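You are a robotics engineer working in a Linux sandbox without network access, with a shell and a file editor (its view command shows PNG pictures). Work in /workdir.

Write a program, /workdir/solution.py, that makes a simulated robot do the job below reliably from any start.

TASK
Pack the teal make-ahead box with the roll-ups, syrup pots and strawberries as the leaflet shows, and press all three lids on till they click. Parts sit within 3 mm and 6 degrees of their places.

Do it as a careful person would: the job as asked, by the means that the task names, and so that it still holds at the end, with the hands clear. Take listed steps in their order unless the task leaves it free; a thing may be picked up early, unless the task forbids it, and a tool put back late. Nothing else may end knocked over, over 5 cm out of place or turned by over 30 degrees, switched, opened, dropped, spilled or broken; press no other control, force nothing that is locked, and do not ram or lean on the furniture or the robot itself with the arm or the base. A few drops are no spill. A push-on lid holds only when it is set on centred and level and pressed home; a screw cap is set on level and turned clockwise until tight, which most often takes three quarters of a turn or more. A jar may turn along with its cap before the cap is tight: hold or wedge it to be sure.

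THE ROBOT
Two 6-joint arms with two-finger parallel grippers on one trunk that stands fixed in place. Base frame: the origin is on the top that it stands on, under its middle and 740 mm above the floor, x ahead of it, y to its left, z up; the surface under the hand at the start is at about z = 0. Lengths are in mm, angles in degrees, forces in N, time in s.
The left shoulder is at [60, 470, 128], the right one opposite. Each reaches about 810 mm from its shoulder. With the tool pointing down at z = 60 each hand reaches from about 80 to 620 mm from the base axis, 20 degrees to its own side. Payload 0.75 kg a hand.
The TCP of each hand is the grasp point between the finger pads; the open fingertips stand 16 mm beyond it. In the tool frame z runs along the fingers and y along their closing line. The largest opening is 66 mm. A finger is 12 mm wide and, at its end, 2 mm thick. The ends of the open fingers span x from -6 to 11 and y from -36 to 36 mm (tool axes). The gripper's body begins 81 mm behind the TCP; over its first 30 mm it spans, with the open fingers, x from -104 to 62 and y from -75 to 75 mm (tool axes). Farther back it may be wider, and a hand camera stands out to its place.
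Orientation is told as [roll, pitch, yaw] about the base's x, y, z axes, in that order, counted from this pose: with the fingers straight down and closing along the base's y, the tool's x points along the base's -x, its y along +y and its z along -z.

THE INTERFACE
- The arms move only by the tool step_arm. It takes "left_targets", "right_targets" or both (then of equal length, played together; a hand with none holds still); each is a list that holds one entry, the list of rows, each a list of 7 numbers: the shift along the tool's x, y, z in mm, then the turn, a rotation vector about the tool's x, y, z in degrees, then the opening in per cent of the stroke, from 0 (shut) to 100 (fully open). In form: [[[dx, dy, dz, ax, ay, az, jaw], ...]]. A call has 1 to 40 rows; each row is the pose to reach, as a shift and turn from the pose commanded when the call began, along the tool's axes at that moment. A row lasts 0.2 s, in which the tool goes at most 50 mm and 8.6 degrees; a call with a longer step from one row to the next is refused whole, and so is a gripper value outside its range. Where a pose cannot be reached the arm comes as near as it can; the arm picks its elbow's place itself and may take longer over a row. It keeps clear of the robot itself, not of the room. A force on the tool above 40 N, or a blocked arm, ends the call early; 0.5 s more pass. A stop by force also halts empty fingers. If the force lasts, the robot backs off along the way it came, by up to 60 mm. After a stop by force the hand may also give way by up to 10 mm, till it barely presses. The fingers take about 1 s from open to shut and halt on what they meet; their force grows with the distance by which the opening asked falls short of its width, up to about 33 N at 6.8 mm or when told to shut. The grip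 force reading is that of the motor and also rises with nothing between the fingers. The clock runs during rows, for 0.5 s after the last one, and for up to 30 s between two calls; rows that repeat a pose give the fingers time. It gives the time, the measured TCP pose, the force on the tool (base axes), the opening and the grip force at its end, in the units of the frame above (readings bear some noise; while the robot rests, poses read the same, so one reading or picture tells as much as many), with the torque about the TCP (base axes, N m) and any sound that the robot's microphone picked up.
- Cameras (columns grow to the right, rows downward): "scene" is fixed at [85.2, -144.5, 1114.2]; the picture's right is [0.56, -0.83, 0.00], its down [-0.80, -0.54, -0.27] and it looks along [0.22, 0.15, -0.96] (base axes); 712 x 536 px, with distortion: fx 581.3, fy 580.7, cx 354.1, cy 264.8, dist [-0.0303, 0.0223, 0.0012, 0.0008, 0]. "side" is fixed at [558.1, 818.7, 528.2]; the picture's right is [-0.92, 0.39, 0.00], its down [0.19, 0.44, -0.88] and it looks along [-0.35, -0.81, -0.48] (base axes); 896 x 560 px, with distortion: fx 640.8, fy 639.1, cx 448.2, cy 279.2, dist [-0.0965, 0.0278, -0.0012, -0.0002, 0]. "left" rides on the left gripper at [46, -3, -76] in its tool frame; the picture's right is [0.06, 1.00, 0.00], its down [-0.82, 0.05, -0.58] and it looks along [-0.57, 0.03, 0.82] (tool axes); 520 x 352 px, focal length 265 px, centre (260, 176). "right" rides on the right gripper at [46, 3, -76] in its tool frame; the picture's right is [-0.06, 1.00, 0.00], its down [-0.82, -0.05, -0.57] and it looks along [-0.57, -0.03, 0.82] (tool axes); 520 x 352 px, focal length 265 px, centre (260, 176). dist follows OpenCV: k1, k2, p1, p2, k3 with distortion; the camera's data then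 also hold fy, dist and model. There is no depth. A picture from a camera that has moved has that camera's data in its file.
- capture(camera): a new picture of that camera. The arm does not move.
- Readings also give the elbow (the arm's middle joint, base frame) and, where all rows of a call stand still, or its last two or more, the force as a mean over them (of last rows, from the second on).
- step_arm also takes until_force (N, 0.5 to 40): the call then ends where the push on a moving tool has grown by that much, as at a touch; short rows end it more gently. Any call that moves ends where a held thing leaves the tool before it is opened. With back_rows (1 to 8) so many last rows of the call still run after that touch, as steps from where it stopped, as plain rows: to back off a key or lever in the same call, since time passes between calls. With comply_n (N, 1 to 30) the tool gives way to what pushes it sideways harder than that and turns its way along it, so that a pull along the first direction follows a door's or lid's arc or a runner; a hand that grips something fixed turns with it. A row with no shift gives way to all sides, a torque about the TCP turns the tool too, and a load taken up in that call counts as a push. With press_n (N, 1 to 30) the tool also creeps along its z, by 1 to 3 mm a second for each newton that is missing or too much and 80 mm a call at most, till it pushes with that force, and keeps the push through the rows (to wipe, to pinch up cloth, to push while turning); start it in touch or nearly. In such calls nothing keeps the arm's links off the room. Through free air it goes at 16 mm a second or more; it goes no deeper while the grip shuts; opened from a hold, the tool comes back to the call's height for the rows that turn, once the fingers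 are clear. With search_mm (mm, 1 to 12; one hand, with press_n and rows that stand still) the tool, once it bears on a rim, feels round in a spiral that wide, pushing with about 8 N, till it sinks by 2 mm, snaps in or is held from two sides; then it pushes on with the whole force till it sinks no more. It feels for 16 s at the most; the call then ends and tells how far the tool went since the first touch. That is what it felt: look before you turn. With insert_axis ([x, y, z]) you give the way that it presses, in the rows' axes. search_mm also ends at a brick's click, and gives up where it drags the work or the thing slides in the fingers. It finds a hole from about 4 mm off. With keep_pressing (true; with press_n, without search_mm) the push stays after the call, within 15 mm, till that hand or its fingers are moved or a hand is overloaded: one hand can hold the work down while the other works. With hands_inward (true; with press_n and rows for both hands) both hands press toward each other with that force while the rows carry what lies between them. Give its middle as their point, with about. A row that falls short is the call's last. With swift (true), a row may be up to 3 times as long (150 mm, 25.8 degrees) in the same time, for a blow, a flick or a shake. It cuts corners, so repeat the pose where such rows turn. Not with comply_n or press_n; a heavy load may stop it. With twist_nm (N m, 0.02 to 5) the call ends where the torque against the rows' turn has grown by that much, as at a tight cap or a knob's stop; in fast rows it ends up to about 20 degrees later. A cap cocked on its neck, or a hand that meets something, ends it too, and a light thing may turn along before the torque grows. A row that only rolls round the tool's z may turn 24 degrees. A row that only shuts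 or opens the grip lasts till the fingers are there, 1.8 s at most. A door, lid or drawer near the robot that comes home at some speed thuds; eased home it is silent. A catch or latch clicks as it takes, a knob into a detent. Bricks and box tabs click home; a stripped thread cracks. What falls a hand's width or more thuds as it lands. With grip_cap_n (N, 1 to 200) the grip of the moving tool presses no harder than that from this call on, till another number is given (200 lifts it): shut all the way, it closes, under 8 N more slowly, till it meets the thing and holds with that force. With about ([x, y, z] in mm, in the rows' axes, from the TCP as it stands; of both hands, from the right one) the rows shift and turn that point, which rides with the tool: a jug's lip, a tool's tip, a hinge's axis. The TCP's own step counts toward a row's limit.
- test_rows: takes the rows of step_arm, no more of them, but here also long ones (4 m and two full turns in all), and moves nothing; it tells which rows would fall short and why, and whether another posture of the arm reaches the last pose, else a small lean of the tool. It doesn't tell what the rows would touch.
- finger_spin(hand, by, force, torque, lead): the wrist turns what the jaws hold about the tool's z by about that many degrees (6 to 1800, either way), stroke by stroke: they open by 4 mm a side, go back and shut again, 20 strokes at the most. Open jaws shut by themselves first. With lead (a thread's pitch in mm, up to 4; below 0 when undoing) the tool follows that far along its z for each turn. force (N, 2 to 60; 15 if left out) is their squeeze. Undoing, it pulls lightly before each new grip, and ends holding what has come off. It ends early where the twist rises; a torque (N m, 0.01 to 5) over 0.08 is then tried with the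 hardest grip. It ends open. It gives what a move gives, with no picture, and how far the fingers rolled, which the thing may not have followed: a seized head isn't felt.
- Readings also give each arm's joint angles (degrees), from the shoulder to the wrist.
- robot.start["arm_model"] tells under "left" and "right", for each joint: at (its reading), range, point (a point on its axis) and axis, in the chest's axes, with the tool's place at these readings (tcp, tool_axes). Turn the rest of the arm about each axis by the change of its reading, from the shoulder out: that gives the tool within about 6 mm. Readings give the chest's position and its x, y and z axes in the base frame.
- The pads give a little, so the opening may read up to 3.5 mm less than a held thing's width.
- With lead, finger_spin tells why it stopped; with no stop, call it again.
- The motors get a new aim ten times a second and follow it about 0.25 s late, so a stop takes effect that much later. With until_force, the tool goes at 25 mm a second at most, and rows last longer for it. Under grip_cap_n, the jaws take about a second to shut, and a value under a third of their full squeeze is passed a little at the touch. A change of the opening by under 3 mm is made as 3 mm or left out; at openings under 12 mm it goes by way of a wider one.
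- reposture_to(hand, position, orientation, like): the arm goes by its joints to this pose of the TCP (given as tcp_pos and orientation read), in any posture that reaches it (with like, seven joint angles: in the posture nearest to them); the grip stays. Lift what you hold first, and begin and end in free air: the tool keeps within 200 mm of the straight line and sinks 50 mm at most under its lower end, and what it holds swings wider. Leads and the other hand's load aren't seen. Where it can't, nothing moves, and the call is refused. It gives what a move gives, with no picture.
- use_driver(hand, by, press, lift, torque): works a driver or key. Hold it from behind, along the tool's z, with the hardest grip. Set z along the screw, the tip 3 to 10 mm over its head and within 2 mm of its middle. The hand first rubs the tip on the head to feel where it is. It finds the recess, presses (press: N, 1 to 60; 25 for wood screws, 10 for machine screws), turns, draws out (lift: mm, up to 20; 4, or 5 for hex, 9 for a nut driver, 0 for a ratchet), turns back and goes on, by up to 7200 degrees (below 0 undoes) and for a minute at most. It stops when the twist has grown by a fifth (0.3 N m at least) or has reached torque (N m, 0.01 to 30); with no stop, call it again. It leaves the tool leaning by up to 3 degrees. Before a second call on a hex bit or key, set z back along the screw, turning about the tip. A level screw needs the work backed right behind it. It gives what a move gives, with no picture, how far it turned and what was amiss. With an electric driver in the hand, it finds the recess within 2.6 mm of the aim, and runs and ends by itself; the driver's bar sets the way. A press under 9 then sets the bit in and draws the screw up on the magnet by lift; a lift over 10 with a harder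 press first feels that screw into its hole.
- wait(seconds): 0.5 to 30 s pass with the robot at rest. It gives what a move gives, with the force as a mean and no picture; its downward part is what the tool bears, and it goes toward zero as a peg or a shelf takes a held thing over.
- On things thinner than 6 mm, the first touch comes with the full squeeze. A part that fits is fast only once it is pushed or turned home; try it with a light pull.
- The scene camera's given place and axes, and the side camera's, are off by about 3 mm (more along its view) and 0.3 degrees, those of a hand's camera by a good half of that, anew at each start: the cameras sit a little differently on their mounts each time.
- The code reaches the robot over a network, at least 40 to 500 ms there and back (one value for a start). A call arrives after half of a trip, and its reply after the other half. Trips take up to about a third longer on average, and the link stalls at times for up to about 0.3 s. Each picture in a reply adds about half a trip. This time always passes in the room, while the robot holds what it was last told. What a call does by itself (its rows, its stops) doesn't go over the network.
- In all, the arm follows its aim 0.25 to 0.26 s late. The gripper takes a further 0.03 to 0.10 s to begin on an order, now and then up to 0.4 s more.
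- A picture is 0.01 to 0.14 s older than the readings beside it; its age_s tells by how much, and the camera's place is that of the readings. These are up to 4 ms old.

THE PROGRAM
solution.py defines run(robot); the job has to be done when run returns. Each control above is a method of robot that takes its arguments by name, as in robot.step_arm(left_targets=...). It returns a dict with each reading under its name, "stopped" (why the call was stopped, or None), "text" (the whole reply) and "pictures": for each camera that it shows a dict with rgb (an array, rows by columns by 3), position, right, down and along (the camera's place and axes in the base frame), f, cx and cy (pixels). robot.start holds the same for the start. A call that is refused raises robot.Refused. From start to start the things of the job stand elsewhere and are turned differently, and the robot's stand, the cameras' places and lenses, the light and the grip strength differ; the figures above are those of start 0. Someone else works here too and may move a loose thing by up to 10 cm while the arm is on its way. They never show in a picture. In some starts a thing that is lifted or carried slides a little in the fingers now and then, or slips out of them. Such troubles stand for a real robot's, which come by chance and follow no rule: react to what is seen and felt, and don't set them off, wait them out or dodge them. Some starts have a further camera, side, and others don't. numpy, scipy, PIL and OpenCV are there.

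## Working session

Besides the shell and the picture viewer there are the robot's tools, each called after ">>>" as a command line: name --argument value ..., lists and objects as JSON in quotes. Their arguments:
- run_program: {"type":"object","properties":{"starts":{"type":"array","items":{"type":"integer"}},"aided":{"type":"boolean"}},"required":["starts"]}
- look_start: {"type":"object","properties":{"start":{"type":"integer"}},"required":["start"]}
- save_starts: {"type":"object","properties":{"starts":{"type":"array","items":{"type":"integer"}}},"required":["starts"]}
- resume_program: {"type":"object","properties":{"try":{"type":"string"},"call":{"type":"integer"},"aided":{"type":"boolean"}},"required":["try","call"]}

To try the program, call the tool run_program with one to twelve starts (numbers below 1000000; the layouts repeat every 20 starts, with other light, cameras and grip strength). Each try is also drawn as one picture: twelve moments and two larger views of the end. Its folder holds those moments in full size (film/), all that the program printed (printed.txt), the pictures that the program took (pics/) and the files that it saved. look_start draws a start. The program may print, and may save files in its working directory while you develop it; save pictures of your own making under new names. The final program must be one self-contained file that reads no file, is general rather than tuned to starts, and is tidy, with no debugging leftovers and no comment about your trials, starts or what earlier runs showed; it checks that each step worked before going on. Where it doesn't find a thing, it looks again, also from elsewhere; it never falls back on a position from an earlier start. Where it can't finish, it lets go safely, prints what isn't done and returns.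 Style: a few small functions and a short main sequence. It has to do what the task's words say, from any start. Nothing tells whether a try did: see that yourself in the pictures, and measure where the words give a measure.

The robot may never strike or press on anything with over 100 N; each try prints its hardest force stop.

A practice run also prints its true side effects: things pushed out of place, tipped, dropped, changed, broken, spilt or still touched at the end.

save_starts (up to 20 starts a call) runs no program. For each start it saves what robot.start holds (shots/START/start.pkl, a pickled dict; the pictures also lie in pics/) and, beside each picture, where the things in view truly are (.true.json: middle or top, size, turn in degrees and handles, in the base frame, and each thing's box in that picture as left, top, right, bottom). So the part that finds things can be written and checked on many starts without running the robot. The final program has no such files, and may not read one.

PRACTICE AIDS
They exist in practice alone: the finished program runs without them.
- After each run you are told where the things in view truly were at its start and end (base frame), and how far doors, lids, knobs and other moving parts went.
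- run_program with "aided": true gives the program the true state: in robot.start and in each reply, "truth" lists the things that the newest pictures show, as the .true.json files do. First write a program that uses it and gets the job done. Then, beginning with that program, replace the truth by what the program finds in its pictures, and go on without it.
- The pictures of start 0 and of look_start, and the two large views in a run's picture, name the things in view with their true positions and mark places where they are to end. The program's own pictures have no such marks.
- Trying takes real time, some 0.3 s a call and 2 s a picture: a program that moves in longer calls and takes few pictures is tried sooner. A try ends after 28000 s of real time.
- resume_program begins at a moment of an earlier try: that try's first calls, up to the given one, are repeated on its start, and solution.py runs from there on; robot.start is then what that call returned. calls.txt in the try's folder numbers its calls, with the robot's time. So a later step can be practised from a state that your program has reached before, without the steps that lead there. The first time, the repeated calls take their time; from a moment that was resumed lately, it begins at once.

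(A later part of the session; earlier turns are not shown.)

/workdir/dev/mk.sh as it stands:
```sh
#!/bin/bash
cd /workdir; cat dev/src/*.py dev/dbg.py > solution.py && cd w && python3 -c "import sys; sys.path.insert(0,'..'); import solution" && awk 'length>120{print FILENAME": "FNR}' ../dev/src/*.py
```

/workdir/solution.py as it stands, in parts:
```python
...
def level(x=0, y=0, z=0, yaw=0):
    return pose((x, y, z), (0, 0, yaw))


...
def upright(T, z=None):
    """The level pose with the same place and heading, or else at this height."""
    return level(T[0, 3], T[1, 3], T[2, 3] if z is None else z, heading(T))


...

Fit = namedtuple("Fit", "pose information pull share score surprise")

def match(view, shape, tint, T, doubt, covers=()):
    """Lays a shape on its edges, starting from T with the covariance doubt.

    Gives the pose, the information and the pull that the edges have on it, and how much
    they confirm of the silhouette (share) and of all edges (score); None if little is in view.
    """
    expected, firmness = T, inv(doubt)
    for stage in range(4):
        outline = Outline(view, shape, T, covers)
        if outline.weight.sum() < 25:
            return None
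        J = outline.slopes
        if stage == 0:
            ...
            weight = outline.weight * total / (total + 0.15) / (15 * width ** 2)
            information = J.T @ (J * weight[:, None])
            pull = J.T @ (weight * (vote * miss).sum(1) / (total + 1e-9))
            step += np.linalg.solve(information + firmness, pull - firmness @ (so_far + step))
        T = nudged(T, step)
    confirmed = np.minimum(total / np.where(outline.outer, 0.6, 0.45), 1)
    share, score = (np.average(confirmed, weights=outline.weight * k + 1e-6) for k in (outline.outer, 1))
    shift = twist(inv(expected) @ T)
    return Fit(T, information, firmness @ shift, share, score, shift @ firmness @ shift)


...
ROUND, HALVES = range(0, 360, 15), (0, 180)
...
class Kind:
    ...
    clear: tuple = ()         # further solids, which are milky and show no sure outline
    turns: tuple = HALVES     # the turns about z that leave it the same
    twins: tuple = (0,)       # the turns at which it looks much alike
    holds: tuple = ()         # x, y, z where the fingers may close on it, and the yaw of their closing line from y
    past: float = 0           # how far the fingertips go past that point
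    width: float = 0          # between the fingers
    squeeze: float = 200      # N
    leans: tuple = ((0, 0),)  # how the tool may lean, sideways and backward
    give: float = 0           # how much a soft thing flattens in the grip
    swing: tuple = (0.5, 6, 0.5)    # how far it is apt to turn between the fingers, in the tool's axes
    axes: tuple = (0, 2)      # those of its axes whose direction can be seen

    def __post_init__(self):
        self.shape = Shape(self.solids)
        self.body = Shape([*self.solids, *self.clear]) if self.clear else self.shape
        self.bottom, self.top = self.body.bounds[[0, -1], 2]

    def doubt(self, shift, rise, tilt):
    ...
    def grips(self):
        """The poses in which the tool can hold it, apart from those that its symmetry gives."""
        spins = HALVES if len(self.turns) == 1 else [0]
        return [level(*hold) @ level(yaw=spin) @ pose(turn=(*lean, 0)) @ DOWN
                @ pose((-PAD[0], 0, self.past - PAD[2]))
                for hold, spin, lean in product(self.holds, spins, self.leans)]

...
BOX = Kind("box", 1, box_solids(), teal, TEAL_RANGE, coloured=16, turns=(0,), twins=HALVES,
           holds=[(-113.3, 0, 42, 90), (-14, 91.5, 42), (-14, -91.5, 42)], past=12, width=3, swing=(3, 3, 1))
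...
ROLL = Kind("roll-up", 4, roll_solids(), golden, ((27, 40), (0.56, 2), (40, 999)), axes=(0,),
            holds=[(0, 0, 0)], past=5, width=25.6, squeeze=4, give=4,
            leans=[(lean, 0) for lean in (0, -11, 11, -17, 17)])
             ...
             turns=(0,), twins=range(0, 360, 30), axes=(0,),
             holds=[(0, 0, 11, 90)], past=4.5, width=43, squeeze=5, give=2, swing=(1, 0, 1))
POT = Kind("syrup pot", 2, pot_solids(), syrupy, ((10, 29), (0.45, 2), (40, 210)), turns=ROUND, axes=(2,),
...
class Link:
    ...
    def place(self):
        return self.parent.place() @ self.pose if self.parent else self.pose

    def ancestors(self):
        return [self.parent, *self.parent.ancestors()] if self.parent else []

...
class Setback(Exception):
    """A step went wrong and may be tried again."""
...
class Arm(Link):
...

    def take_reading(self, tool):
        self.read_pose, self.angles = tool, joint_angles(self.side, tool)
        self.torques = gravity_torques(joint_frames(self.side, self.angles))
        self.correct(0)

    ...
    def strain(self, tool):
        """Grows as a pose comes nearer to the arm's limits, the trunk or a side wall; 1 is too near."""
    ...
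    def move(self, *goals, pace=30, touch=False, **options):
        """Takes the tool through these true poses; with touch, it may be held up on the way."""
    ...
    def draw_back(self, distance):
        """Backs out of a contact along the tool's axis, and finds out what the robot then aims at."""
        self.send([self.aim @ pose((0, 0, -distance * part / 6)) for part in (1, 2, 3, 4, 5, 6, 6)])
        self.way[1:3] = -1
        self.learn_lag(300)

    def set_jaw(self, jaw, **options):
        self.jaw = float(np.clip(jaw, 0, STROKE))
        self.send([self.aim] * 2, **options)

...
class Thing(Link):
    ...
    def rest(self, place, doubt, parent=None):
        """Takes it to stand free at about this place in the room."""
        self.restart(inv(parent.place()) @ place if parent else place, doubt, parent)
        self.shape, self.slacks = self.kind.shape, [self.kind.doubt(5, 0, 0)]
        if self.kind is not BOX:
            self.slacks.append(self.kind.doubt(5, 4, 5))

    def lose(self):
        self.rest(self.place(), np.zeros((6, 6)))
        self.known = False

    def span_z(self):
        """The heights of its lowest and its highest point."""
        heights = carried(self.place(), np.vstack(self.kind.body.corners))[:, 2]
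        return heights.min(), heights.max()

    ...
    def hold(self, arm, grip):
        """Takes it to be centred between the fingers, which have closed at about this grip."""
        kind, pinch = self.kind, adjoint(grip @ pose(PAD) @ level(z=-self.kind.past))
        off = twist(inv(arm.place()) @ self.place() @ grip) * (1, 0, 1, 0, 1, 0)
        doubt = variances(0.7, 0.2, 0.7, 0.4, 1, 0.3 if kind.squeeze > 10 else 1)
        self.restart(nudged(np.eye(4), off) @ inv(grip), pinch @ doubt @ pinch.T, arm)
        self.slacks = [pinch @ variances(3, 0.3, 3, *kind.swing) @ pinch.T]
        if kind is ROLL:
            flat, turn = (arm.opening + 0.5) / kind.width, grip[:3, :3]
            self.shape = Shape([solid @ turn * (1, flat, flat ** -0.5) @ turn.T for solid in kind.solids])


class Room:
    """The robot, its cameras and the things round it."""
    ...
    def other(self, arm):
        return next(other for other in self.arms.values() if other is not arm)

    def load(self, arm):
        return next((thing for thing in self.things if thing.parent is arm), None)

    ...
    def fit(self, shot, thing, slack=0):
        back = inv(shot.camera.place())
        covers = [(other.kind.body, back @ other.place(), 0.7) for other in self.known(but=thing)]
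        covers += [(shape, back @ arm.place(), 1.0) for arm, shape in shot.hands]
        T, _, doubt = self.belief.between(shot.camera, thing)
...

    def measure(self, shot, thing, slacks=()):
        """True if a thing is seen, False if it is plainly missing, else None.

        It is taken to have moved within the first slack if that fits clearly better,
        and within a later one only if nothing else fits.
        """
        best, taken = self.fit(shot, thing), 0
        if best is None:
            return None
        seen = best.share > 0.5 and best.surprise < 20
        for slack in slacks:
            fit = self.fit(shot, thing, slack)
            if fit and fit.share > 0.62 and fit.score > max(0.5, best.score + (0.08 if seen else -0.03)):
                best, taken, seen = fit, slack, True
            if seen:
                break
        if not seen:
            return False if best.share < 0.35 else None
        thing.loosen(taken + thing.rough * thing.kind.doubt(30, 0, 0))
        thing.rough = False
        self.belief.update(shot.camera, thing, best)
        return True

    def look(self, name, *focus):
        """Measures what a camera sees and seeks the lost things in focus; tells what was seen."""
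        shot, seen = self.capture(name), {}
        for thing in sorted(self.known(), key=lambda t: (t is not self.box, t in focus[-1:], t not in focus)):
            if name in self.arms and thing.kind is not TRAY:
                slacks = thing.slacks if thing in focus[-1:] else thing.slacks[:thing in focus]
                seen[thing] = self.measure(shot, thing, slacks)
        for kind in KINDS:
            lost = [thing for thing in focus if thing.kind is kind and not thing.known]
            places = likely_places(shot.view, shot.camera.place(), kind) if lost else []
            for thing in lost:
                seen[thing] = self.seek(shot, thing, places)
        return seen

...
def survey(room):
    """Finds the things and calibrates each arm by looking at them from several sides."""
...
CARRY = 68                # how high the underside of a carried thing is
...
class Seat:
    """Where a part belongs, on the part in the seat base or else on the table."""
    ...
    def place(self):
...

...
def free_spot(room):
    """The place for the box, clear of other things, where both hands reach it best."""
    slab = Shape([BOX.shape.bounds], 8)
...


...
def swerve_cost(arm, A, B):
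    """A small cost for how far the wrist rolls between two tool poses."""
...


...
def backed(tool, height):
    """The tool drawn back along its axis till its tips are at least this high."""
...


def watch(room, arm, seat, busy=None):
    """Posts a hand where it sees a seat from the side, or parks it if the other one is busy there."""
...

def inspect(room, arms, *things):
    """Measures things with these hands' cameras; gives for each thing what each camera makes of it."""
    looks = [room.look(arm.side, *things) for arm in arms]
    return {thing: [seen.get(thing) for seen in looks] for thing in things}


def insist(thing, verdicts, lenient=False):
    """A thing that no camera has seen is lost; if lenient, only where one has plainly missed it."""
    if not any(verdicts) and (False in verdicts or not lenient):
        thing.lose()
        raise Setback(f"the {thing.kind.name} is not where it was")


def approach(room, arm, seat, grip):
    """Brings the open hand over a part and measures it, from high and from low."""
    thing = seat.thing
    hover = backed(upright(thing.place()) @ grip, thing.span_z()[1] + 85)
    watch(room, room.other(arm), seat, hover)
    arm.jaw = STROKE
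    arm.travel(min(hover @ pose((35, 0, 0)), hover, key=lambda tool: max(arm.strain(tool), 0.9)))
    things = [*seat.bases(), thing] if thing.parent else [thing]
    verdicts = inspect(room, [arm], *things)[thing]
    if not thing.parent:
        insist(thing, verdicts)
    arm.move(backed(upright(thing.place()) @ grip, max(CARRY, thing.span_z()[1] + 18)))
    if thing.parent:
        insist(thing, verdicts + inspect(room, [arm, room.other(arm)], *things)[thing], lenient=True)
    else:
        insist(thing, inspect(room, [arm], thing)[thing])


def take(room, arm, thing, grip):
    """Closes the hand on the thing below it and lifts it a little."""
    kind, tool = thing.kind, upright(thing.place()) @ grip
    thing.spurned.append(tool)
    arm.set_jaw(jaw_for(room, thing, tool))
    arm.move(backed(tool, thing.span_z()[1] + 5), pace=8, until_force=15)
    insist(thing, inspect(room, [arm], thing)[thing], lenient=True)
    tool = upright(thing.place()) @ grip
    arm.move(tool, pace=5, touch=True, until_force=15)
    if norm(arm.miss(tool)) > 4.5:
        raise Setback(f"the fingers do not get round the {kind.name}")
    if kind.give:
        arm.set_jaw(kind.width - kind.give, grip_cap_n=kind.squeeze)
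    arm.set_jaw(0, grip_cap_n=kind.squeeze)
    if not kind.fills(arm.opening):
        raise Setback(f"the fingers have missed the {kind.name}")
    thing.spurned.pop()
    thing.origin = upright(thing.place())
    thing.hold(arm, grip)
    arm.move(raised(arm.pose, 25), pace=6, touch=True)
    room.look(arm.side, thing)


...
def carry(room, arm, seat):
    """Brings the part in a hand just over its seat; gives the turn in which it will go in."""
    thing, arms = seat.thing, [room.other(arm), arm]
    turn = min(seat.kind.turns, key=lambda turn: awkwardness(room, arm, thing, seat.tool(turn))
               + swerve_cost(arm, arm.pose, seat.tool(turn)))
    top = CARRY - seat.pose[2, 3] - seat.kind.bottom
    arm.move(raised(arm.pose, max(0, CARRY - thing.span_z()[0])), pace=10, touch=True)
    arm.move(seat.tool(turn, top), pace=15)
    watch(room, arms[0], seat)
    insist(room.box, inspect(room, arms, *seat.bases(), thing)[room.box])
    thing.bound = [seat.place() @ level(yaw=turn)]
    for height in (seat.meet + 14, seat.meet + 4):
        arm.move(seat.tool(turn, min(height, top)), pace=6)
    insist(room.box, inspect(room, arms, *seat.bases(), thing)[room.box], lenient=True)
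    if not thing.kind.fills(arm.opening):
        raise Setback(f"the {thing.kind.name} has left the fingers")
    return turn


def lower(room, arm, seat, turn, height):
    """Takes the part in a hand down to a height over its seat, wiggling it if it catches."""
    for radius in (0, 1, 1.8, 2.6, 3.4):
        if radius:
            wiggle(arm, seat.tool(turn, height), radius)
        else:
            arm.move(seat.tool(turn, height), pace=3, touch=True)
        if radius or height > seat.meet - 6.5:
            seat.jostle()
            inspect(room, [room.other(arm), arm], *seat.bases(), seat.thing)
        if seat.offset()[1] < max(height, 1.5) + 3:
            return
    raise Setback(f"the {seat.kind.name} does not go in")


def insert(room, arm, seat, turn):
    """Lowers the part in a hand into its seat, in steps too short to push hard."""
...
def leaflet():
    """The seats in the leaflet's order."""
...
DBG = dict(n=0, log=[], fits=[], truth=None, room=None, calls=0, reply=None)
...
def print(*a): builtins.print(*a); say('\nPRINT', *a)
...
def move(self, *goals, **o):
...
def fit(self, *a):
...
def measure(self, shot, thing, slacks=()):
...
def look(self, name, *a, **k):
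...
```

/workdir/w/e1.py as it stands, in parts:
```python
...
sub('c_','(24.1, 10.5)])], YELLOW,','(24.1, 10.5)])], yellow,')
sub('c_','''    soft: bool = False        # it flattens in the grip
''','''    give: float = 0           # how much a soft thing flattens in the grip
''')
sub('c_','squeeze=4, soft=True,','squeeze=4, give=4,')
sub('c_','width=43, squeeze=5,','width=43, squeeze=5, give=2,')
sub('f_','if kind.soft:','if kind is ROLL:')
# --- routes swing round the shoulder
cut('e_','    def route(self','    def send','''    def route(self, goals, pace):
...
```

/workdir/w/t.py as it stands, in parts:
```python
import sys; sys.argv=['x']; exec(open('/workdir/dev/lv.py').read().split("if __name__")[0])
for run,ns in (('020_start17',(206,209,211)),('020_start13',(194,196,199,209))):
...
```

View /workdir/w/s.png

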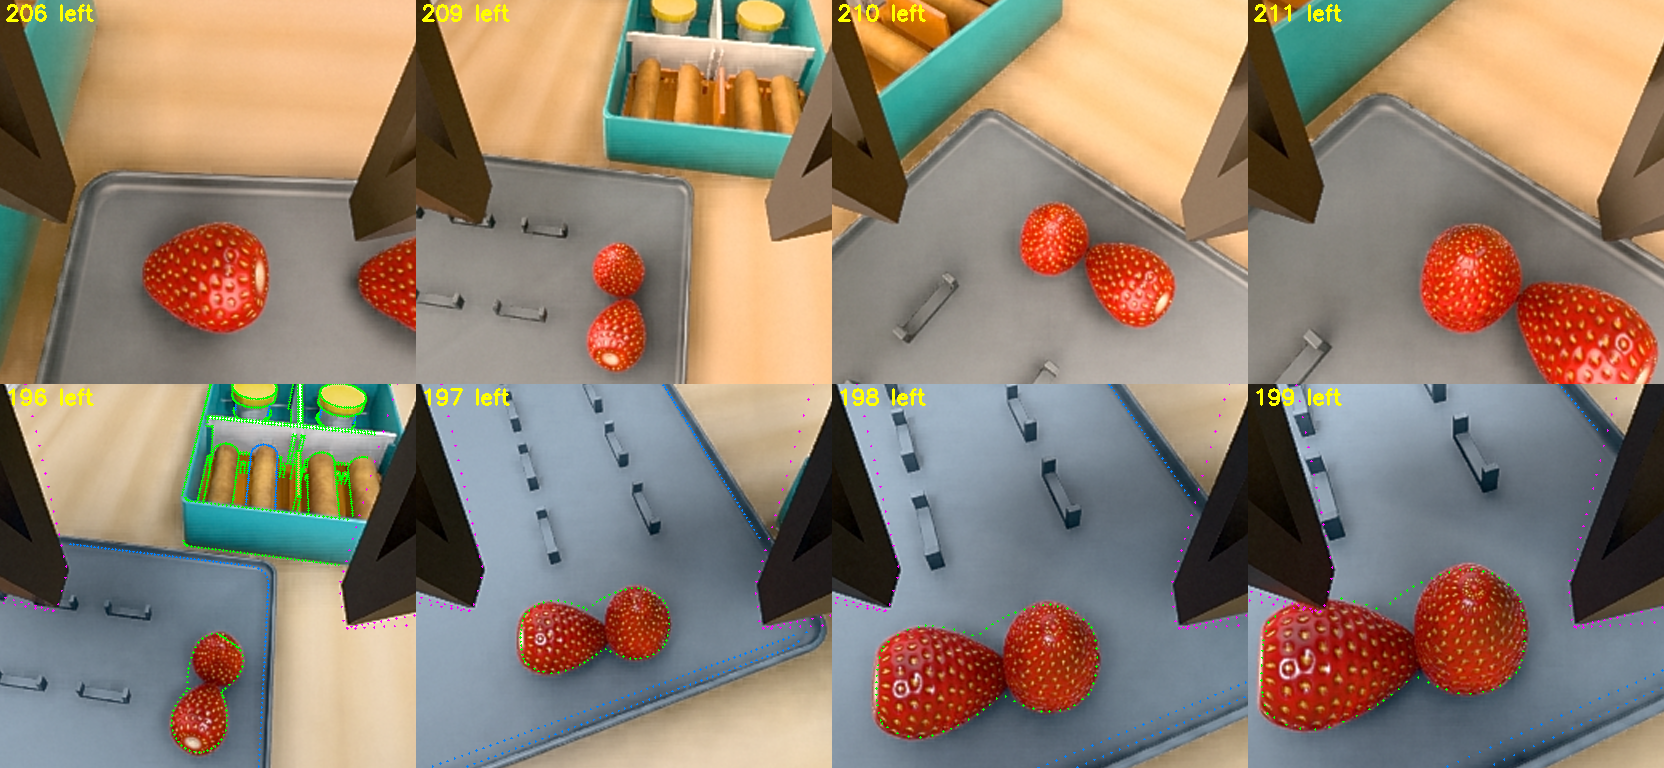

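```bash
cd /workdir && cat > w/e3.py <<'E'
import sys; sys.path.insert(0,'/workdir/dev'); from ed import *
sub('c_','''    give: float = 0           # how much a soft thing flattens in the grip
''','''    soft: bool = False        # it flattens in the grip
''')
sub('c_','squeeze=4, give=4,','squeeze=4, soft=True,')
sub('c_','width=43, squeeze=5, give=2,','width=43, squeeze=5,')
sub('f_','if kind is ROLL:\n            flat','if kind.soft:\n            flat')
sub('g_','''    if kind.give:
        arm.set_jaw(kind.width - kind.give, grip_cap_n=kind.squeeze)
''','')
sub('b_','"pose information pull share score surprise")','"pose information pull share score length surprise")')
sub('b_','''    they confirm of the silhouette (share) and of all edges (score); None if little is in view.''',
'''    they confirm of the silhouette (share) and of the whole length of edges in view (score);
    None if little is in view.''')
sub('b_','share, score, shift @','share, score, outline.weight.sum(), shift @')
sub('f_','''            if fit and fit.share > 0.62 and fit.score > max(0.5, best.score + (0.08 if seen else -0.03)):
''','''            margin = max(0.08, 20 / best.length) if best.surprise < 20 else -0.03
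            if fit and fit.share > 0.62 and fit.score > max(0.5, best.score + margin):
''')
sub('f_','''        if self.kind is not BOX:
            self.slacks.append''','''        if self.kind is not BOX and not parent:
            self.slacks.append''')
sub('f_','''                slacks = thing.slacks if thing in focus[-1:] else thing.slacks[:thing in focus]
                seen[thing] = self.measure(shot, thing, slacks)
''','''                seen[thing] = self.measure(shot, thing, thing.slacks if thing in focus else ())
''')
cut('g_','def inspect(room','def insist','''def inspect(room, arm, seat, verdict=None):
    """Measures a part at its seat with the hand over it and with the other one.

    Tells whether the part is seen, plainly missing (False) or neither, counting in an earlier verdict.
    """
    part, bases = seat.thing, seat.bases()
    near = room.look(arm.side, *bases, part)
    far = room.look(room.other(arm).side, *bases, *[part] * (not near.get(part)))
    insist(room.box, either(near.get(room.box), far.get(room.box)) is not False)
    return either(verdict, near.get(part), far.get(part))


def either(*verdicts):
    return max((verdict for verdict in verdicts if verdict is not None), default=None)


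''')
cut('g_','def insist(','def approach','''def insist(thing, there):
    if not there:
        thing.lose()
        raise Setback(f"the {thing.kind.name} is not where it was")


''')
cut('g_','    things = [*seat.bases(), thing] if','def take','''    verdict = room.look(arm.side, *thing.ancestors(), thing)[thing]
    insist(thing, verdict or thing.parent)
    arm.move(backed(upright(thing.place()) @ grip, max(CARRY, thing.span_z()[1] + 18)))
    if thing.parent:
        insist(thing, inspect(room, arm, seat, verdict) is not False)
    else:
        insist(thing, room.look(arm.side, thing)[thing])


''')
sub('g_','insist(thing, inspect(room, [arm], thing)[thing], lenient=True)','insist(thing, room.look(arm.side, thing)[thing] is not False)')
sub('g_','''    thing, arms = seat.thing, [room.other(arm), arm]
    turn =''','''    thing = seat.thing
    turn =''')
sub('g_','''    watch(room, arms[0], seat)
    insist(room.box, inspect(room, arms, *seat.bases(), thing)[room.box])
''','''    watch(room, room.other(arm), seat)
    inspect(room, arm, seat)
''')
sub('g_','''    insist(room.box, inspect(room, arms, *seat.bases(), thing)[room.box], lenient=True)
''','''    inspect(room, arm, seat)
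''')
sub('g_','inspect(room, [room.other(arm), arm], *seat.bases(), seat.thing)','inspect(room, arm, seat)')
E
python3 w/e3.py; cat > dev/ex_roll.py <<'E'
def _run(robot):
    room, seats = Room(robot), leaflet()
    survey(room)
    seats[0].pose = free_spot(room); seats[0].thing = room.box
    rolls = sorted([t for t in room.things if t.kind is ROLL], key=lambda t: -t.place()[0, 3])
    arm = room.arms['left']
    for thing, (cap, n, pre) in zip(rolls, PLAN[int(robot.start['left_tcp_pos'][0] * 10) % 2]):
        seat = Seat(ROLL, None, thing.place(), 9, thing=thing)
        grip = min((level(yaw=t) @ ROLL.grips()[0] for t in HALVES), key=lambda g: arm.strain(thing.place() @ g) + swerve_cost(arm, arm.pose, thing.place() @ g))
        approach(room, arm, seat, grip)
        tool = upright(thing.place()) @ grip
        arm.set_jaw(40); arm.move(backed(tool, thing.span_z()[1] + 5), pace=8); arm.move(tool, pace=5, touch=True)
        out = []
        for k in range(n):
            try:
                arm.set_jaw(pre); arm.set_jaw(0, grip_cap_n=cap); a = (arm.opening, DBG['reply']['left_grasp_force']); arm.set_jaw(0)
                out.append((*a, arm.opening, DBG['reply']['left_grasp_force']))
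            except Setback as e: out.append(str(e)[:30])
        print('cap', cap, 'from', pre, out)
        arm.set_jaw(40); arm.draw_back(70)
PLAN = [[(4, 6, 40), (2.5, 6, 40), (4, 6, 30), (6, 1, 40)], [(3, 6, 40), (2, 6, 40), (3, 6, 30), (8, 1, 40)]]
E
dev/mk.sh; cat dev/ex_roll.py >> solution.py
```

```text
../dev/src/g_job.py: 371
```

>>> run_program --starts '[17,11,2,13]' --aided true

```text
start 17: the program ran to its end; ended at 63 s after 25 calls; force stops 0; side effects: none; picture: runs/021_start17/film.png
truly, at the start (base frame, mm): make-ahead box middle [348.0, -4.0, 28.0], turned -1.0 degrees; long divider middle [205.0, -293.0, 23.0], turned 92.0 degrees; short divider middle [243.0, -225.0, 27.0], turned -90.0 degrees; roll-up rack middle [410.0, 380.0, 24.0], turned -90.0 degrees; french toast roll-up middle [484.0, 225.0, 22.0], turned -90.0 degrees; french toast roll-up middle [428.0, 225.0, 22.0], turned -90.0 degrees; french toast roll-up middle [372.0, 225.0, 22.0], turned -90.0 degrees; french toast roll-up middle [316.0, 225.0, 22.0], turned -90.0 degrees; syrup pot middle [260.0, 410.0, 21.0], turned -90.0 degrees; garnish strawberry middle [253.0, 260.0, 21.0], turned -90.0 degrees; syrup pot middle [260.0, 335.0, 21.0], turned -90.0 degrees; garnish strawberry middle [253.0, 185.0, 21.0], turned -90.0 degrees; syrup pot lid middle [100.0, -339.0, 5.0], turned -159.0 degrees; syrup pot lid middle [255.0, -425.0, 9.0], turned -90.0 degrees; make-ahead box lid middle [415.0, -315.0, 18.0], turned -90.0 degrees; roll-up tray middle [365.0, 295.0, 9.0], turned -90.0 degrees
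truly, at the end (base frame, mm): make-ahead box middle [348.0, -4.0, 28.0], turned -1.0 degrees; long divider middle [205.0, -293.0, 23.0], turned 92.0 degrees; short divider middle [243.0, -225.0, 27.0], turned -90.0 degrees; roll-up rack middle [410.0, 380.0, 24.0], turned -90.0 degrees; french toast roll-up middle [484.0, 225.0, 22.0], turned -90.0 degrees; french toast roll-up middle [428.0, 225.0, 22.0], turned -90.0 degrees; french toast roll-up middle [372.0, 225.0, 22.0], turned -90.0 degrees; french toast roll-up middle [316.0, 225.0, 22.0], turned -90.0 degrees; syrup pot middle [260.0, 410.0, 21.0], turned -90.0 degrees; garnish strawberry middle [253.0, 260.0, 21.0], turned -90.0 degrees; syrup pot middle [260.0, 335.0, 21.0], turned -90.0 degrees; garnish strawberry middle [253.0, 185.0, 21.0], turned -90.0 degrees; syrup pot lid middle [100.0, -339.0, 5.0], turned -159.0 degrees; syrup pot lid middle [255.0, -425.0, 9.0], turned -90.0 degrees; make-ahead box lid middle [415.0, -315.0, 18.0], turned -90.0 degrees; make-ahead box leaflet middle [630.0, -10.0, 133.0], turned -90.0 degrees
Traceback (most recent call last):
  File "solution.py", line 1502, in run
    try: _run(Spy(robot))
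         ~~~~^^^^^^^^^^^^
  File "solution.py", line 1514, in _run
    approach(room, arm, seat, grip)
    ~~~~~~~~^^^^^^^^^^^^^^^^^^^^^^^
  File "solution.py", line 1488, in g
    return f(*a, **k)
  File "solution.py", line 1208, in approach
    watch(room, room.other(arm), seat, hover)
    ~~~~~^^^^^^^^^^^^^^^^^^^^^^^^^^^^^^^^^^^^
  File "solution.py", line 1179, in watch
    arm.travel(post)
    ~~~~~~~~~~^^^^^^
  File "solution.py", line 814, in travel
    raise Setback(f"the {self.side} hand falls short")
<run_path>.Setback: the right hand falls short

start 11: the program ran to its end; ended at 58 s after 25 calls; force stops 0; side effects: none; picture: runs/021_start11/film.png
truly, at the start (base frame, mm): make-ahead box middle [372.0, -2.0, 28.0], turned -97.0 degrees; long divider middle [283.0, -260.0, 27.0], turned -90.0 degrees; short divider middle [243.0, -225.0, 27.0], turned -90.0 degrees; roll-up rack middle [405.0, 398.0, 24.0], turned -89.0 degrees; french toast roll-up middle [481.0, 245.0, 22.0], turned -89.0 degrees; french toast roll-up middle [425.0, 244.0, 22.0], turned -89.0 degrees; french toast roll-up middle [369.0, 243.0, 22.0], turned -89.0 degrees; french toast roll-up middle [313.0, 242.0, 22.0], turned -89.0 degrees; syrup pot middle [254.0, 426.0, 21.0], turned -89.0 degrees; garnish strawberry middle [250.0, 275.0, 21.0], turned -89.0 degrees; syrup pot middle [275.0, 364.0, 21.0], turned -61.0 degrees; garnish strawberry middle [251.0, 201.0, 21.0], turned -89.0 degrees; syrup pot lid middle [59.0, -339.0, 5.0], turned 138.0 degrees; syrup pot lid middle [266.0, -430.0, 9.0], turned -121.0 degrees; make-ahead box lid middle [415.0, -315.0, 18.0], turned -90.0 degrees; roll-up tray middle [361.0, 313.0, 9.0], turned -89.0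 degrees
truly, at the end (base frame, mm): make-ahead box middle [372.0, -2.0, 28.0], turned -97.0 degrees; long divider middle [283.0, -260.0, 27.0], turned -90.0 degrees; short divider middle [243.0, -225.0, 27.0], turned -90.0 degrees; roll-up rack middle [405.0, 398.0, 24.0], turned -89.0 degrees; french toast roll-up middle [481.0, 245.0, 22.0], turned -89.0 degrees; french toast roll-up middle [425.0, 244.0, 22.0], turned -89.0 degrees; french toast roll-up middle [369.0, 243.0, 22.0], turned -89.0 degrees; french toast roll-up middle [313.0, 242.0, 22.0], turned -89.0 degrees; syrup pot middle [254.0, 426.0, 21.0], turned -89.0 degrees; garnish strawberry middle [250.0, 275.0, 21.0], turned -89.0 degrees; syrup pot middle [275.0, 364.0, 21.0], turned -61.0 degrees; garnish strawberry middle [251.0, 201.0, 21.0], turned -89.0 degrees; syrup pot lid middle [59.0, -339.0, 5.0], turned 138.0 degrees; syrup pot lid middle [266.0, -430.0, 9.0], turned -121.0 degrees; make-ahead box lid middle [415.0, -315.0, 18.0], turned -90.0 degrees; make-ahead box leaflet middle [640.0, -16.0, 133.0], turned -90.0 degrees
Traceback (most recent call last):
  File "solution.py", line 1502, in run
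    try: _run(Spy(robot))
         ~~~~^^^^^^^^^^^^
  File "solution.py", line 1514, in _run
    approach(room, arm, seat, grip)
    ~~~~~~~~^^^^^^^^^^^^^^^^^^^^^^^
  File "solution.py", line 1488, in g
    return f(*a, **k)
  File "solution.py", line 1208, in approach
    watch(room, room.other(arm), seat, hover)
    ~~~~~^^^^^^^^^^^^^^^^^^^^^^^^^^^^^^^^^^^^
  File "solution.py", line 1179, in watch
    arm.travel(post)
    ~~~~~~~~~~^^^^^^
  File "solution.py", line 814, in travel
    raise Setback(f"the {self.side} hand falls short")
<run_path>.Setback: the right hand falls short

start 2: the program ran to its end; ended at 69 s after 25 calls; force stops 0; side effects: none; picture: runs/021_start2/film.png
truly, at the start (base frame, mm): make-ahead box middle [314.0, 85.0, 28.0], turned -93.0 degrees; long divider middle [283.0, -160.0, 27.0], turned -90.0 degrees; short divider middle [243.0, -125.0, 27.0], turned -90.0 degrees; roll-up rack middle [400.0, 489.0, 24.0], turned -90.0 degrees; french toast roll-up middle [474.0, 334.0, 22.0], turned -90.0 degrees; french toast roll-up middle [418.0, 334.0, 22.0], turned -90.0 degrees; french toast roll-up middle [362.0, 334.0, 22.0], turned -90.0 degrees; french toast roll-up middle [306.0, 334.0, 22.0], turned -90.0 degrees; syrup pot middle [250.0, 519.0, 21.0], turned -90.0 degrees; garnish strawberry middle [244.0, 369.0, 21.0], turned -90.0 degrees; syrup pot middle [266.0, 442.0, 21.0], turned -26.0 degrees; garnish strawberry middle [244.0, 294.0, 21.0], turned -90.0 degrees; syrup pot lid middle [104.0, -283.0, 5.0], turned -76.0 degrees; syrup pot lid middle [255.0, -325.0, 9.0], turned -90.0 degrees; make-ahead box lid middle [411.0, -180.0, 18.0], turned 89.0 degrees; box lid tray middle [365.0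, -215.0, 8.0], turned -90.0 degrees
truly, at the end (base frame, mm): make-ahead box middle [314.0, 85.0, 28.0], turned -93.0 degrees; long divider middle [283.0, -160.0, 27.0], turned -90.0 degrees; short divider middle [243.0, -125.0, 27.0], turned -90.0 degrees; roll-up rack middle [400.0, 489.0, 24.0], turned -90.0 degrees; french toast roll-up middle [474.0, 334.0, 22.0], turned -90.0 degrees; french toast roll-up middle [418.0, 334.0, 22.0], turned -90.0 degrees; french toast roll-up middle [362.0, 334.0, 22.0], turned -90.0 degrees; french toast roll-up middle [306.0, 334.0, 22.0], turned -90.0 degrees; syrup pot middle [250.0, 519.0, 21.0], turned -90.0 degrees; garnish strawberry middle [244.0, 369.0, 21.0], turned -90.0 degrees; syrup pot middle [266.0, 442.0, 21.0], turned -26.0 degrees; garnish strawberry middle [244.0, 294.0, 21.0], turned -90.0 degrees; syrup pot lid middle [104.0, -283.0, 5.0], turned -76.0 degrees; syrup pot lid middle [255.0, -325.0, 9.0], turned -90.0 degrees; make-ahead box lid middle [411.0, -180.0, 18.0], turned 89.0 degrees; make-ahead box leaflet middle [630.0, 90.0, 133.0], turned -90.0 degrees
Traceback (most recent call last):
  File "solution.py", line 1502, in run
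    try: _run(Spy(robot))
         ~~~~^^^^^^^^^^^^
  File "solution.py", line 1514, in _run
    approach(room, arm, seat, grip)
    ~~~~~~~~^^^^^^^^^^^^^^^^^^^^^^^
  File "solution.py", line 1488, in g
    return f(*a, **k)
  File "solution.py", line 1208, in approach
    watch(room, room.other(arm), seat, hover)
    ~~~~~^^^^^^^^^^^^^^^^^^^^^^^^^^^^^^^^^^^^
  File "solution.py", line 1179, in watch
    arm.travel(post)
    ~~~~~~~~~~^^^^^^
  File "solution.py", line 814, in travel
    raise Setback(f"the {self.side} hand falls short")
<run_path>.Setback: the right hand falls short

start 13: the program ran to its end; ended at 59 s after 25 calls; force stops 0; side effects: none; picture: runs/021_start13/film.png
truly, at the start (base frame, mm): make-ahead box middle [271.0, -3.0, 28.0], turned 164.0 degrees; long divider middle [283.0, -260.0, 27.0], turned -90.0 degrees; short divider middle [243.0, -225.0, 27.0], turned -90.0 degrees; roll-up rack middle [410.0, 380.0, 24.0], turned -90.0 degrees; french toast roll-up middle [484.0, 225.0, 22.0], turned -90.0 degrees; french toast roll-up middle [428.0, 225.0, 22.0], turned -90.0 degrees; french toast roll-up middle [372.0, 225.0, 22.0], turned -90.0 degrees; french toast roll-up middle [316.0, 225.0, 22.0], turned -90.0 degrees; syrup pot middle [260.0, 410.0, 21.0], turned -90.0 degrees; garnish strawberry middle [253.0, 260.0, 21.0], turned -90.0 degrees; syrup pot middle [260.0, 335.0, 21.0], turned -90.0 degrees; garnish strawberry middle [253.0, 185.0, 21.0], turned -90.0 degrees; syrup pot lid middle [99.0, -278.0, 5.0], turned -92.0 degrees; syrup pot lid middle [267.0, -443.0, 9.0], turned -103.0 degrees; make-ahead box lid middle [415.0, -315.0, 18.0], turned -90.0 degrees; roll-up tray middle [365.0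, 295.0, 9.0], turned -90.0 degrees
truly, at the end (base frame, mm): make-ahead box middle [271.0, -3.0, 28.0], turned 164.0 degrees; long divider middle [283.0, -260.0, 27.0], turned -90.0 degrees; short divider middle [243.0, -225.0, 27.0], turned -90.0 degrees; roll-up rack middle [410.0, 380.0, 24.0], turned -90.0 degrees; french toast roll-up middle [484.0, 225.0, 22.0], turned -90.0 degrees; french toast roll-up middle [428.0, 225.0, 22.0], turned -90.0 degrees; french toast roll-up middle [372.0, 225.0, 22.0], turned -90.0 degrees; french toast roll-up middle [316.0, 225.0, 22.0], turned -90.0 degrees; syrup pot middle [260.0, 410.0, 21.0], turned -90.0 degrees; garnish strawberry middle [253.0, 260.0, 21.0], turned -90.0 degrees; syrup pot middle [260.0, 335.0, 21.0], turned -90.0 degrees; garnish strawberry middle [253.0, 185.0, 21.0], turned -90.0 degrees; syrup pot lid middle [99.0, -278.0, 5.0], turned -92.0 degrees; syrup pot lid middle [267.0, -443.0, 9.0], turned -103.0 degrees; make-ahead box lid middle [415.0, -315.0, 18.0], turned -90.0 degrees; make-ahead box leaflet middle [630.0, -10.0, 133.0], turned -90.0 degrees
Traceback (most recent call last):
  File "solution.py", line 1502, in run
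    try: _run(Spy(robot))
         ~~~~^^^^^^^^^^^^
  File "solution.py", line 1514, in _run
    approach(room, arm, seat, grip)
    ~~~~~~~~^^^^^^^^^^^^^^^^^^^^^^^
  File "solution.py", line 1488, in g
    return f(*a, **k)
  File "solution.py", line 1208, in approach
    watch(room, room.other(arm), seat, hover)
    ~~~~~^^^^^^^^^^^^^^^^^^^^^^^^^^^^^^^^^^^^
  File "solution.py", line 1179, in watch
    arm.travel(post)
    ~~~~~~~~~~^^^^^^
  File "solution.py", line 814, in travel
    raise Setback(f"the {self.side} hand falls short")
<run_path>.Setback: the right hand falls short
```

```bash
cd /workdir && sed -i 's/^PLAN = /def watch(*a): pass\nPLAN = /' dev/ex_roll.py && dev/mk.sh; cat dev/ex_roll.py >> solution.py; python3 - <<'E'
import pickle
for s in (17,11,2,13): print(s,int(pickle.load(open(f'/workdir/runs/021_start{s}/log.pkl','rb'))[0]['r']['left_tcp_pos'][0]*10)%2)
E
```

```text
../dev/src/g_job.py: 371
17 1
11 0
2 1
13 0
```

>>> run_program --starts '[17,11]'

```text
start 17: the program ran to its end; ended at 201 s after 116 calls; force stops 0; side effects: none; picture: runs/022_start17/film.png
truly, at the start (base frame, mm): make-ahead box middle [348.0, -4.0, 28.0], turned -1.0 degrees; long divider middle [205.0, -293.0, 23.0], turned 92.0 degrees; short divider middle [243.0, -225.0, 27.0], turned -90.0 degrees; roll-up rack middle [410.0, 380.0, 24.0], turned -90.0 degrees; french toast roll-up middle [484.0, 225.0, 22.0], turned -90.0 degrees; french toast roll-up middle [428.0, 225.0, 22.0], turned -90.0 degrees; french toast roll-up middle [372.0, 225.0, 22.0], turned -90.0 degrees; french toast roll-up middle [316.0, 225.0, 22.0], turned -90.0 degrees; syrup pot middle [260.0, 410.0, 21.0], turned -90.0 degrees; garnish strawberry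 middle [253.0, 260.0, 21.0], turned -90.0 degrees; syrup pot middle [260.0, 335.0, 21.0], turned -90.0 degrees; garnish strawberry middle [253.0, 185.0, 21.0], turned -90.0 degrees; syrup pot lid middle [100.0, -339.0, 5.0], turned -159.0 degrees; syrup pot lid middle [255.0, -425.0, 9.0], turned -90.0 degrees; make-ahead box lid middle [415.0, -315.0, 18.0], turned -90.0 degrees; roll-up tray middle [365.0, 295.0, 9.0], turned -90.0 degrees
truly, at the end (base frame, mm): make-ahead box middle [348.0, -4.0, 28.0], turned -1.0 degrees; long divider middle [205.0, -293.0, 23.0], turned 92.0 degrees; short divider middle [243.0, -225.0, 27.0], turned -90.0 degrees; roll-up rack middle [410.0, 380.0, 24.0], turned -90.0 degrees; french toast roll-up middle [483.0, 226.0, 22.0], turned -90.0 degrees; french toast roll-up middle [427.0, 226.0, 22.0], turned -90.0 degrees; french toast roll-up middle [370.0, 224.0, 22.0], turned -90.0 degrees; french toast roll-up middle [315.0, 225.0, 22.0], turned -90.0 degrees; syrup pot middle [260.0, 410.0, 21.0], turned -90.0 degrees; garnish strawberry middle [253.0, 260.0, 21.0], turned -90.0 degrees; syrup pot middle [260.0, 335.0, 21.0], turned -90.0 degrees; garnish strawberry middle [253.0, 185.0, 21.0], turned -90.0 degrees; syrup pot lid middle [100.0, -339.0, 5.0], turned -159.0 degrees; syrup pot lid middle [255.0, -425.0, 9.0], turned -90.0 degrees; make-ahead box lid middle [415.0, -315.0, 18.0], turned -90.0 degrees; roll-up tray middle [365.0, 295.0, 9.0], turned -90.0 degrees
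cap 3 from 40 [(22.4, 2.3, 22.4, 2.8), (20.4, 12.0, 20.4, 4.9), (20.0, 14.2, 19.8, 4.5), (21.8, 1.8, 21.8, 1.9), (21.8, 1.9, 21.8, 2.1), (19.6, 1.1, 20.0, 4.4)]
cap 2 from 40 [(23.6, 1.4, 23.6, 1.7), (20.6, 7.9, 20.6, 4.4), (19.6, 12.7, 20.4, 4.4), (22.0, 1.7, 22.0, 1.6), (22.0, 1.4, 22.0, 2.4), (22.8, 1.3, 22.8, 1.6)]
cap 3 from 30 [(23.0, 2.3, 23.2, 2.5), (20.4, 3.2, 20.8, 4.3), (20.6, 4.8, 20.6, 4.5), (19.2, 8.9, 19.6, 5.3), (18.4, 10.0, 19.6, 4.4), (21.2, 2.6, 21.2, 2.2)]
cap 8 from 40 [(21.2, 7.6, 20.4, 5.6)]

start 11: the program ran to its end; ended at 187 s after 116 calls; force stops 0; side effects: none; picture: runs/022_start11/film.png
truly, at the start (base frame, mm): make-ahead box middle [372.0, -2.0, 28.0], turned -97.0 degrees; long divider middle [283.0, -260.0, 27.0], turned -90.0 degrees; short divider middle [243.0, -225.0, 27.0], turned -90.0 degrees; roll-up rack middle [405.0, 398.0, 24.0], turned -89.0 degrees; french toast roll-up middle [481.0, 245.0, 22.0], turned -89.0 degrees; french toast roll-up middle [425.0, 244.0, 22.0], turned -89.0 degrees; french toast roll-up middle [369.0, 243.0, 22.0], turned -89.0 degrees; french toast roll-up middle [313.0, 242.0, 22.0], turned -89.0 degrees; syrup pot middle [254.0, 426.0, 21.0], turned -89.0 degrees; garnish strawberry middle [250.0, 275.0, 21.0], turned -89.0 degrees; syrup pot middle [275.0, 364.0, 21.0], turned -61.0 degrees; garnish strawberry middle [251.0, 201.0, 21.0], turned -89.0 degrees; syrup pot lid middle [59.0, -339.0, 5.0], turned 138.0 degrees; syrup pot lid middle [266.0, -430.0, 9.0], turned -121.0 degrees; make-ahead box lid middle [415.0, -315.0, 18.0], turned -90.0 degrees; roll-up tray middle [361.0, 313.0, 9.0], turned -89.0 degrees
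truly, at the end (base frame, mm): make-ahead box middle [372.0, -2.0, 28.0], turned -97.0 degrees; long divider middle [283.0, -260.0, 27.0], turned -90.0 degrees; short divider middle [243.0, -225.0, 27.0], turned -90.0 degrees; roll-up rack middle [405.0, 398.0, 24.0], turned -89.0 degrees; french toast roll-up middle [480.0, 245.0, 22.0], turned -89.0 degrees; french toast roll-up middle [424.0, 246.0, 22.0], turned -89.0 degrees; french toast roll-up middle [370.0, 244.0, 22.0], turned -89.0 degrees; french toast roll-up middle [313.0, 242.0, 22.0], turned -89.0 degrees; syrup pot middle [254.0, 426.0, 21.0], turned -89.0 degrees; garnish strawberry middle [250.0, 276.0, 21.0], turned -89.0 degrees; syrup pot middle [275.0, 364.0, 21.0], turned -61.0 degrees; garnish strawberry middle [251.0, 201.0, 21.0], turned -89.0 degrees; syrup pot lid middle [59.0, -339.0, 5.0], turned 138.0 degrees; syrup pot lid middle [266.0, -430.0, 9.0], turned -121.0 degrees; make-ahead box lid middle [415.0, -315.0, 18.0], turned -90.0 degrees; roll-up tray middle [361.0, 313.0, 9.0], turned -89.0 degrees
cap 4 from 40 [(20.0, 2.8, 20.3, 4.4), (18.7, 8.0, 19.4, 4.8), (19.1, 3.5, 19.4, 4.3), (18.4, 3.4, 19.1, 5.0), (19.1, 2.0, 19.3, 4.8), (20.9, 3.2, 19.4, 4.4)]
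cap 2.5 from 40 [(22.1, 2.6, 22.1, 2.4), (22.9, 3.2, 22.9, 1.5), (22.7, 2.7, 22.7, 2.9), (19.6, 2.6, 20.5, 4.8), (22.0, 2.2, 22.0, 2.0), (22.3, 2.4, 22.3, 2.0)]
cap 4 from 30 [(21.1, 3.7, 20.9, 3.2), (20.3, 1.6, 20.9, 4.4), (21.8, 2.9, 21.8, 3.2), (19.6, 3.1, 20.2, 4.4), (21.8, 2.3, 21.8, 2.6), (20.5, 3.4, 20.9, 3.4)]
cap 6 from 40 [(20.7, 6.7, 20.3, 5.4)]
```

```bash
cd /workdir && dev/mk.sh
```

```text
../dev/src/g_job.py: 371
```

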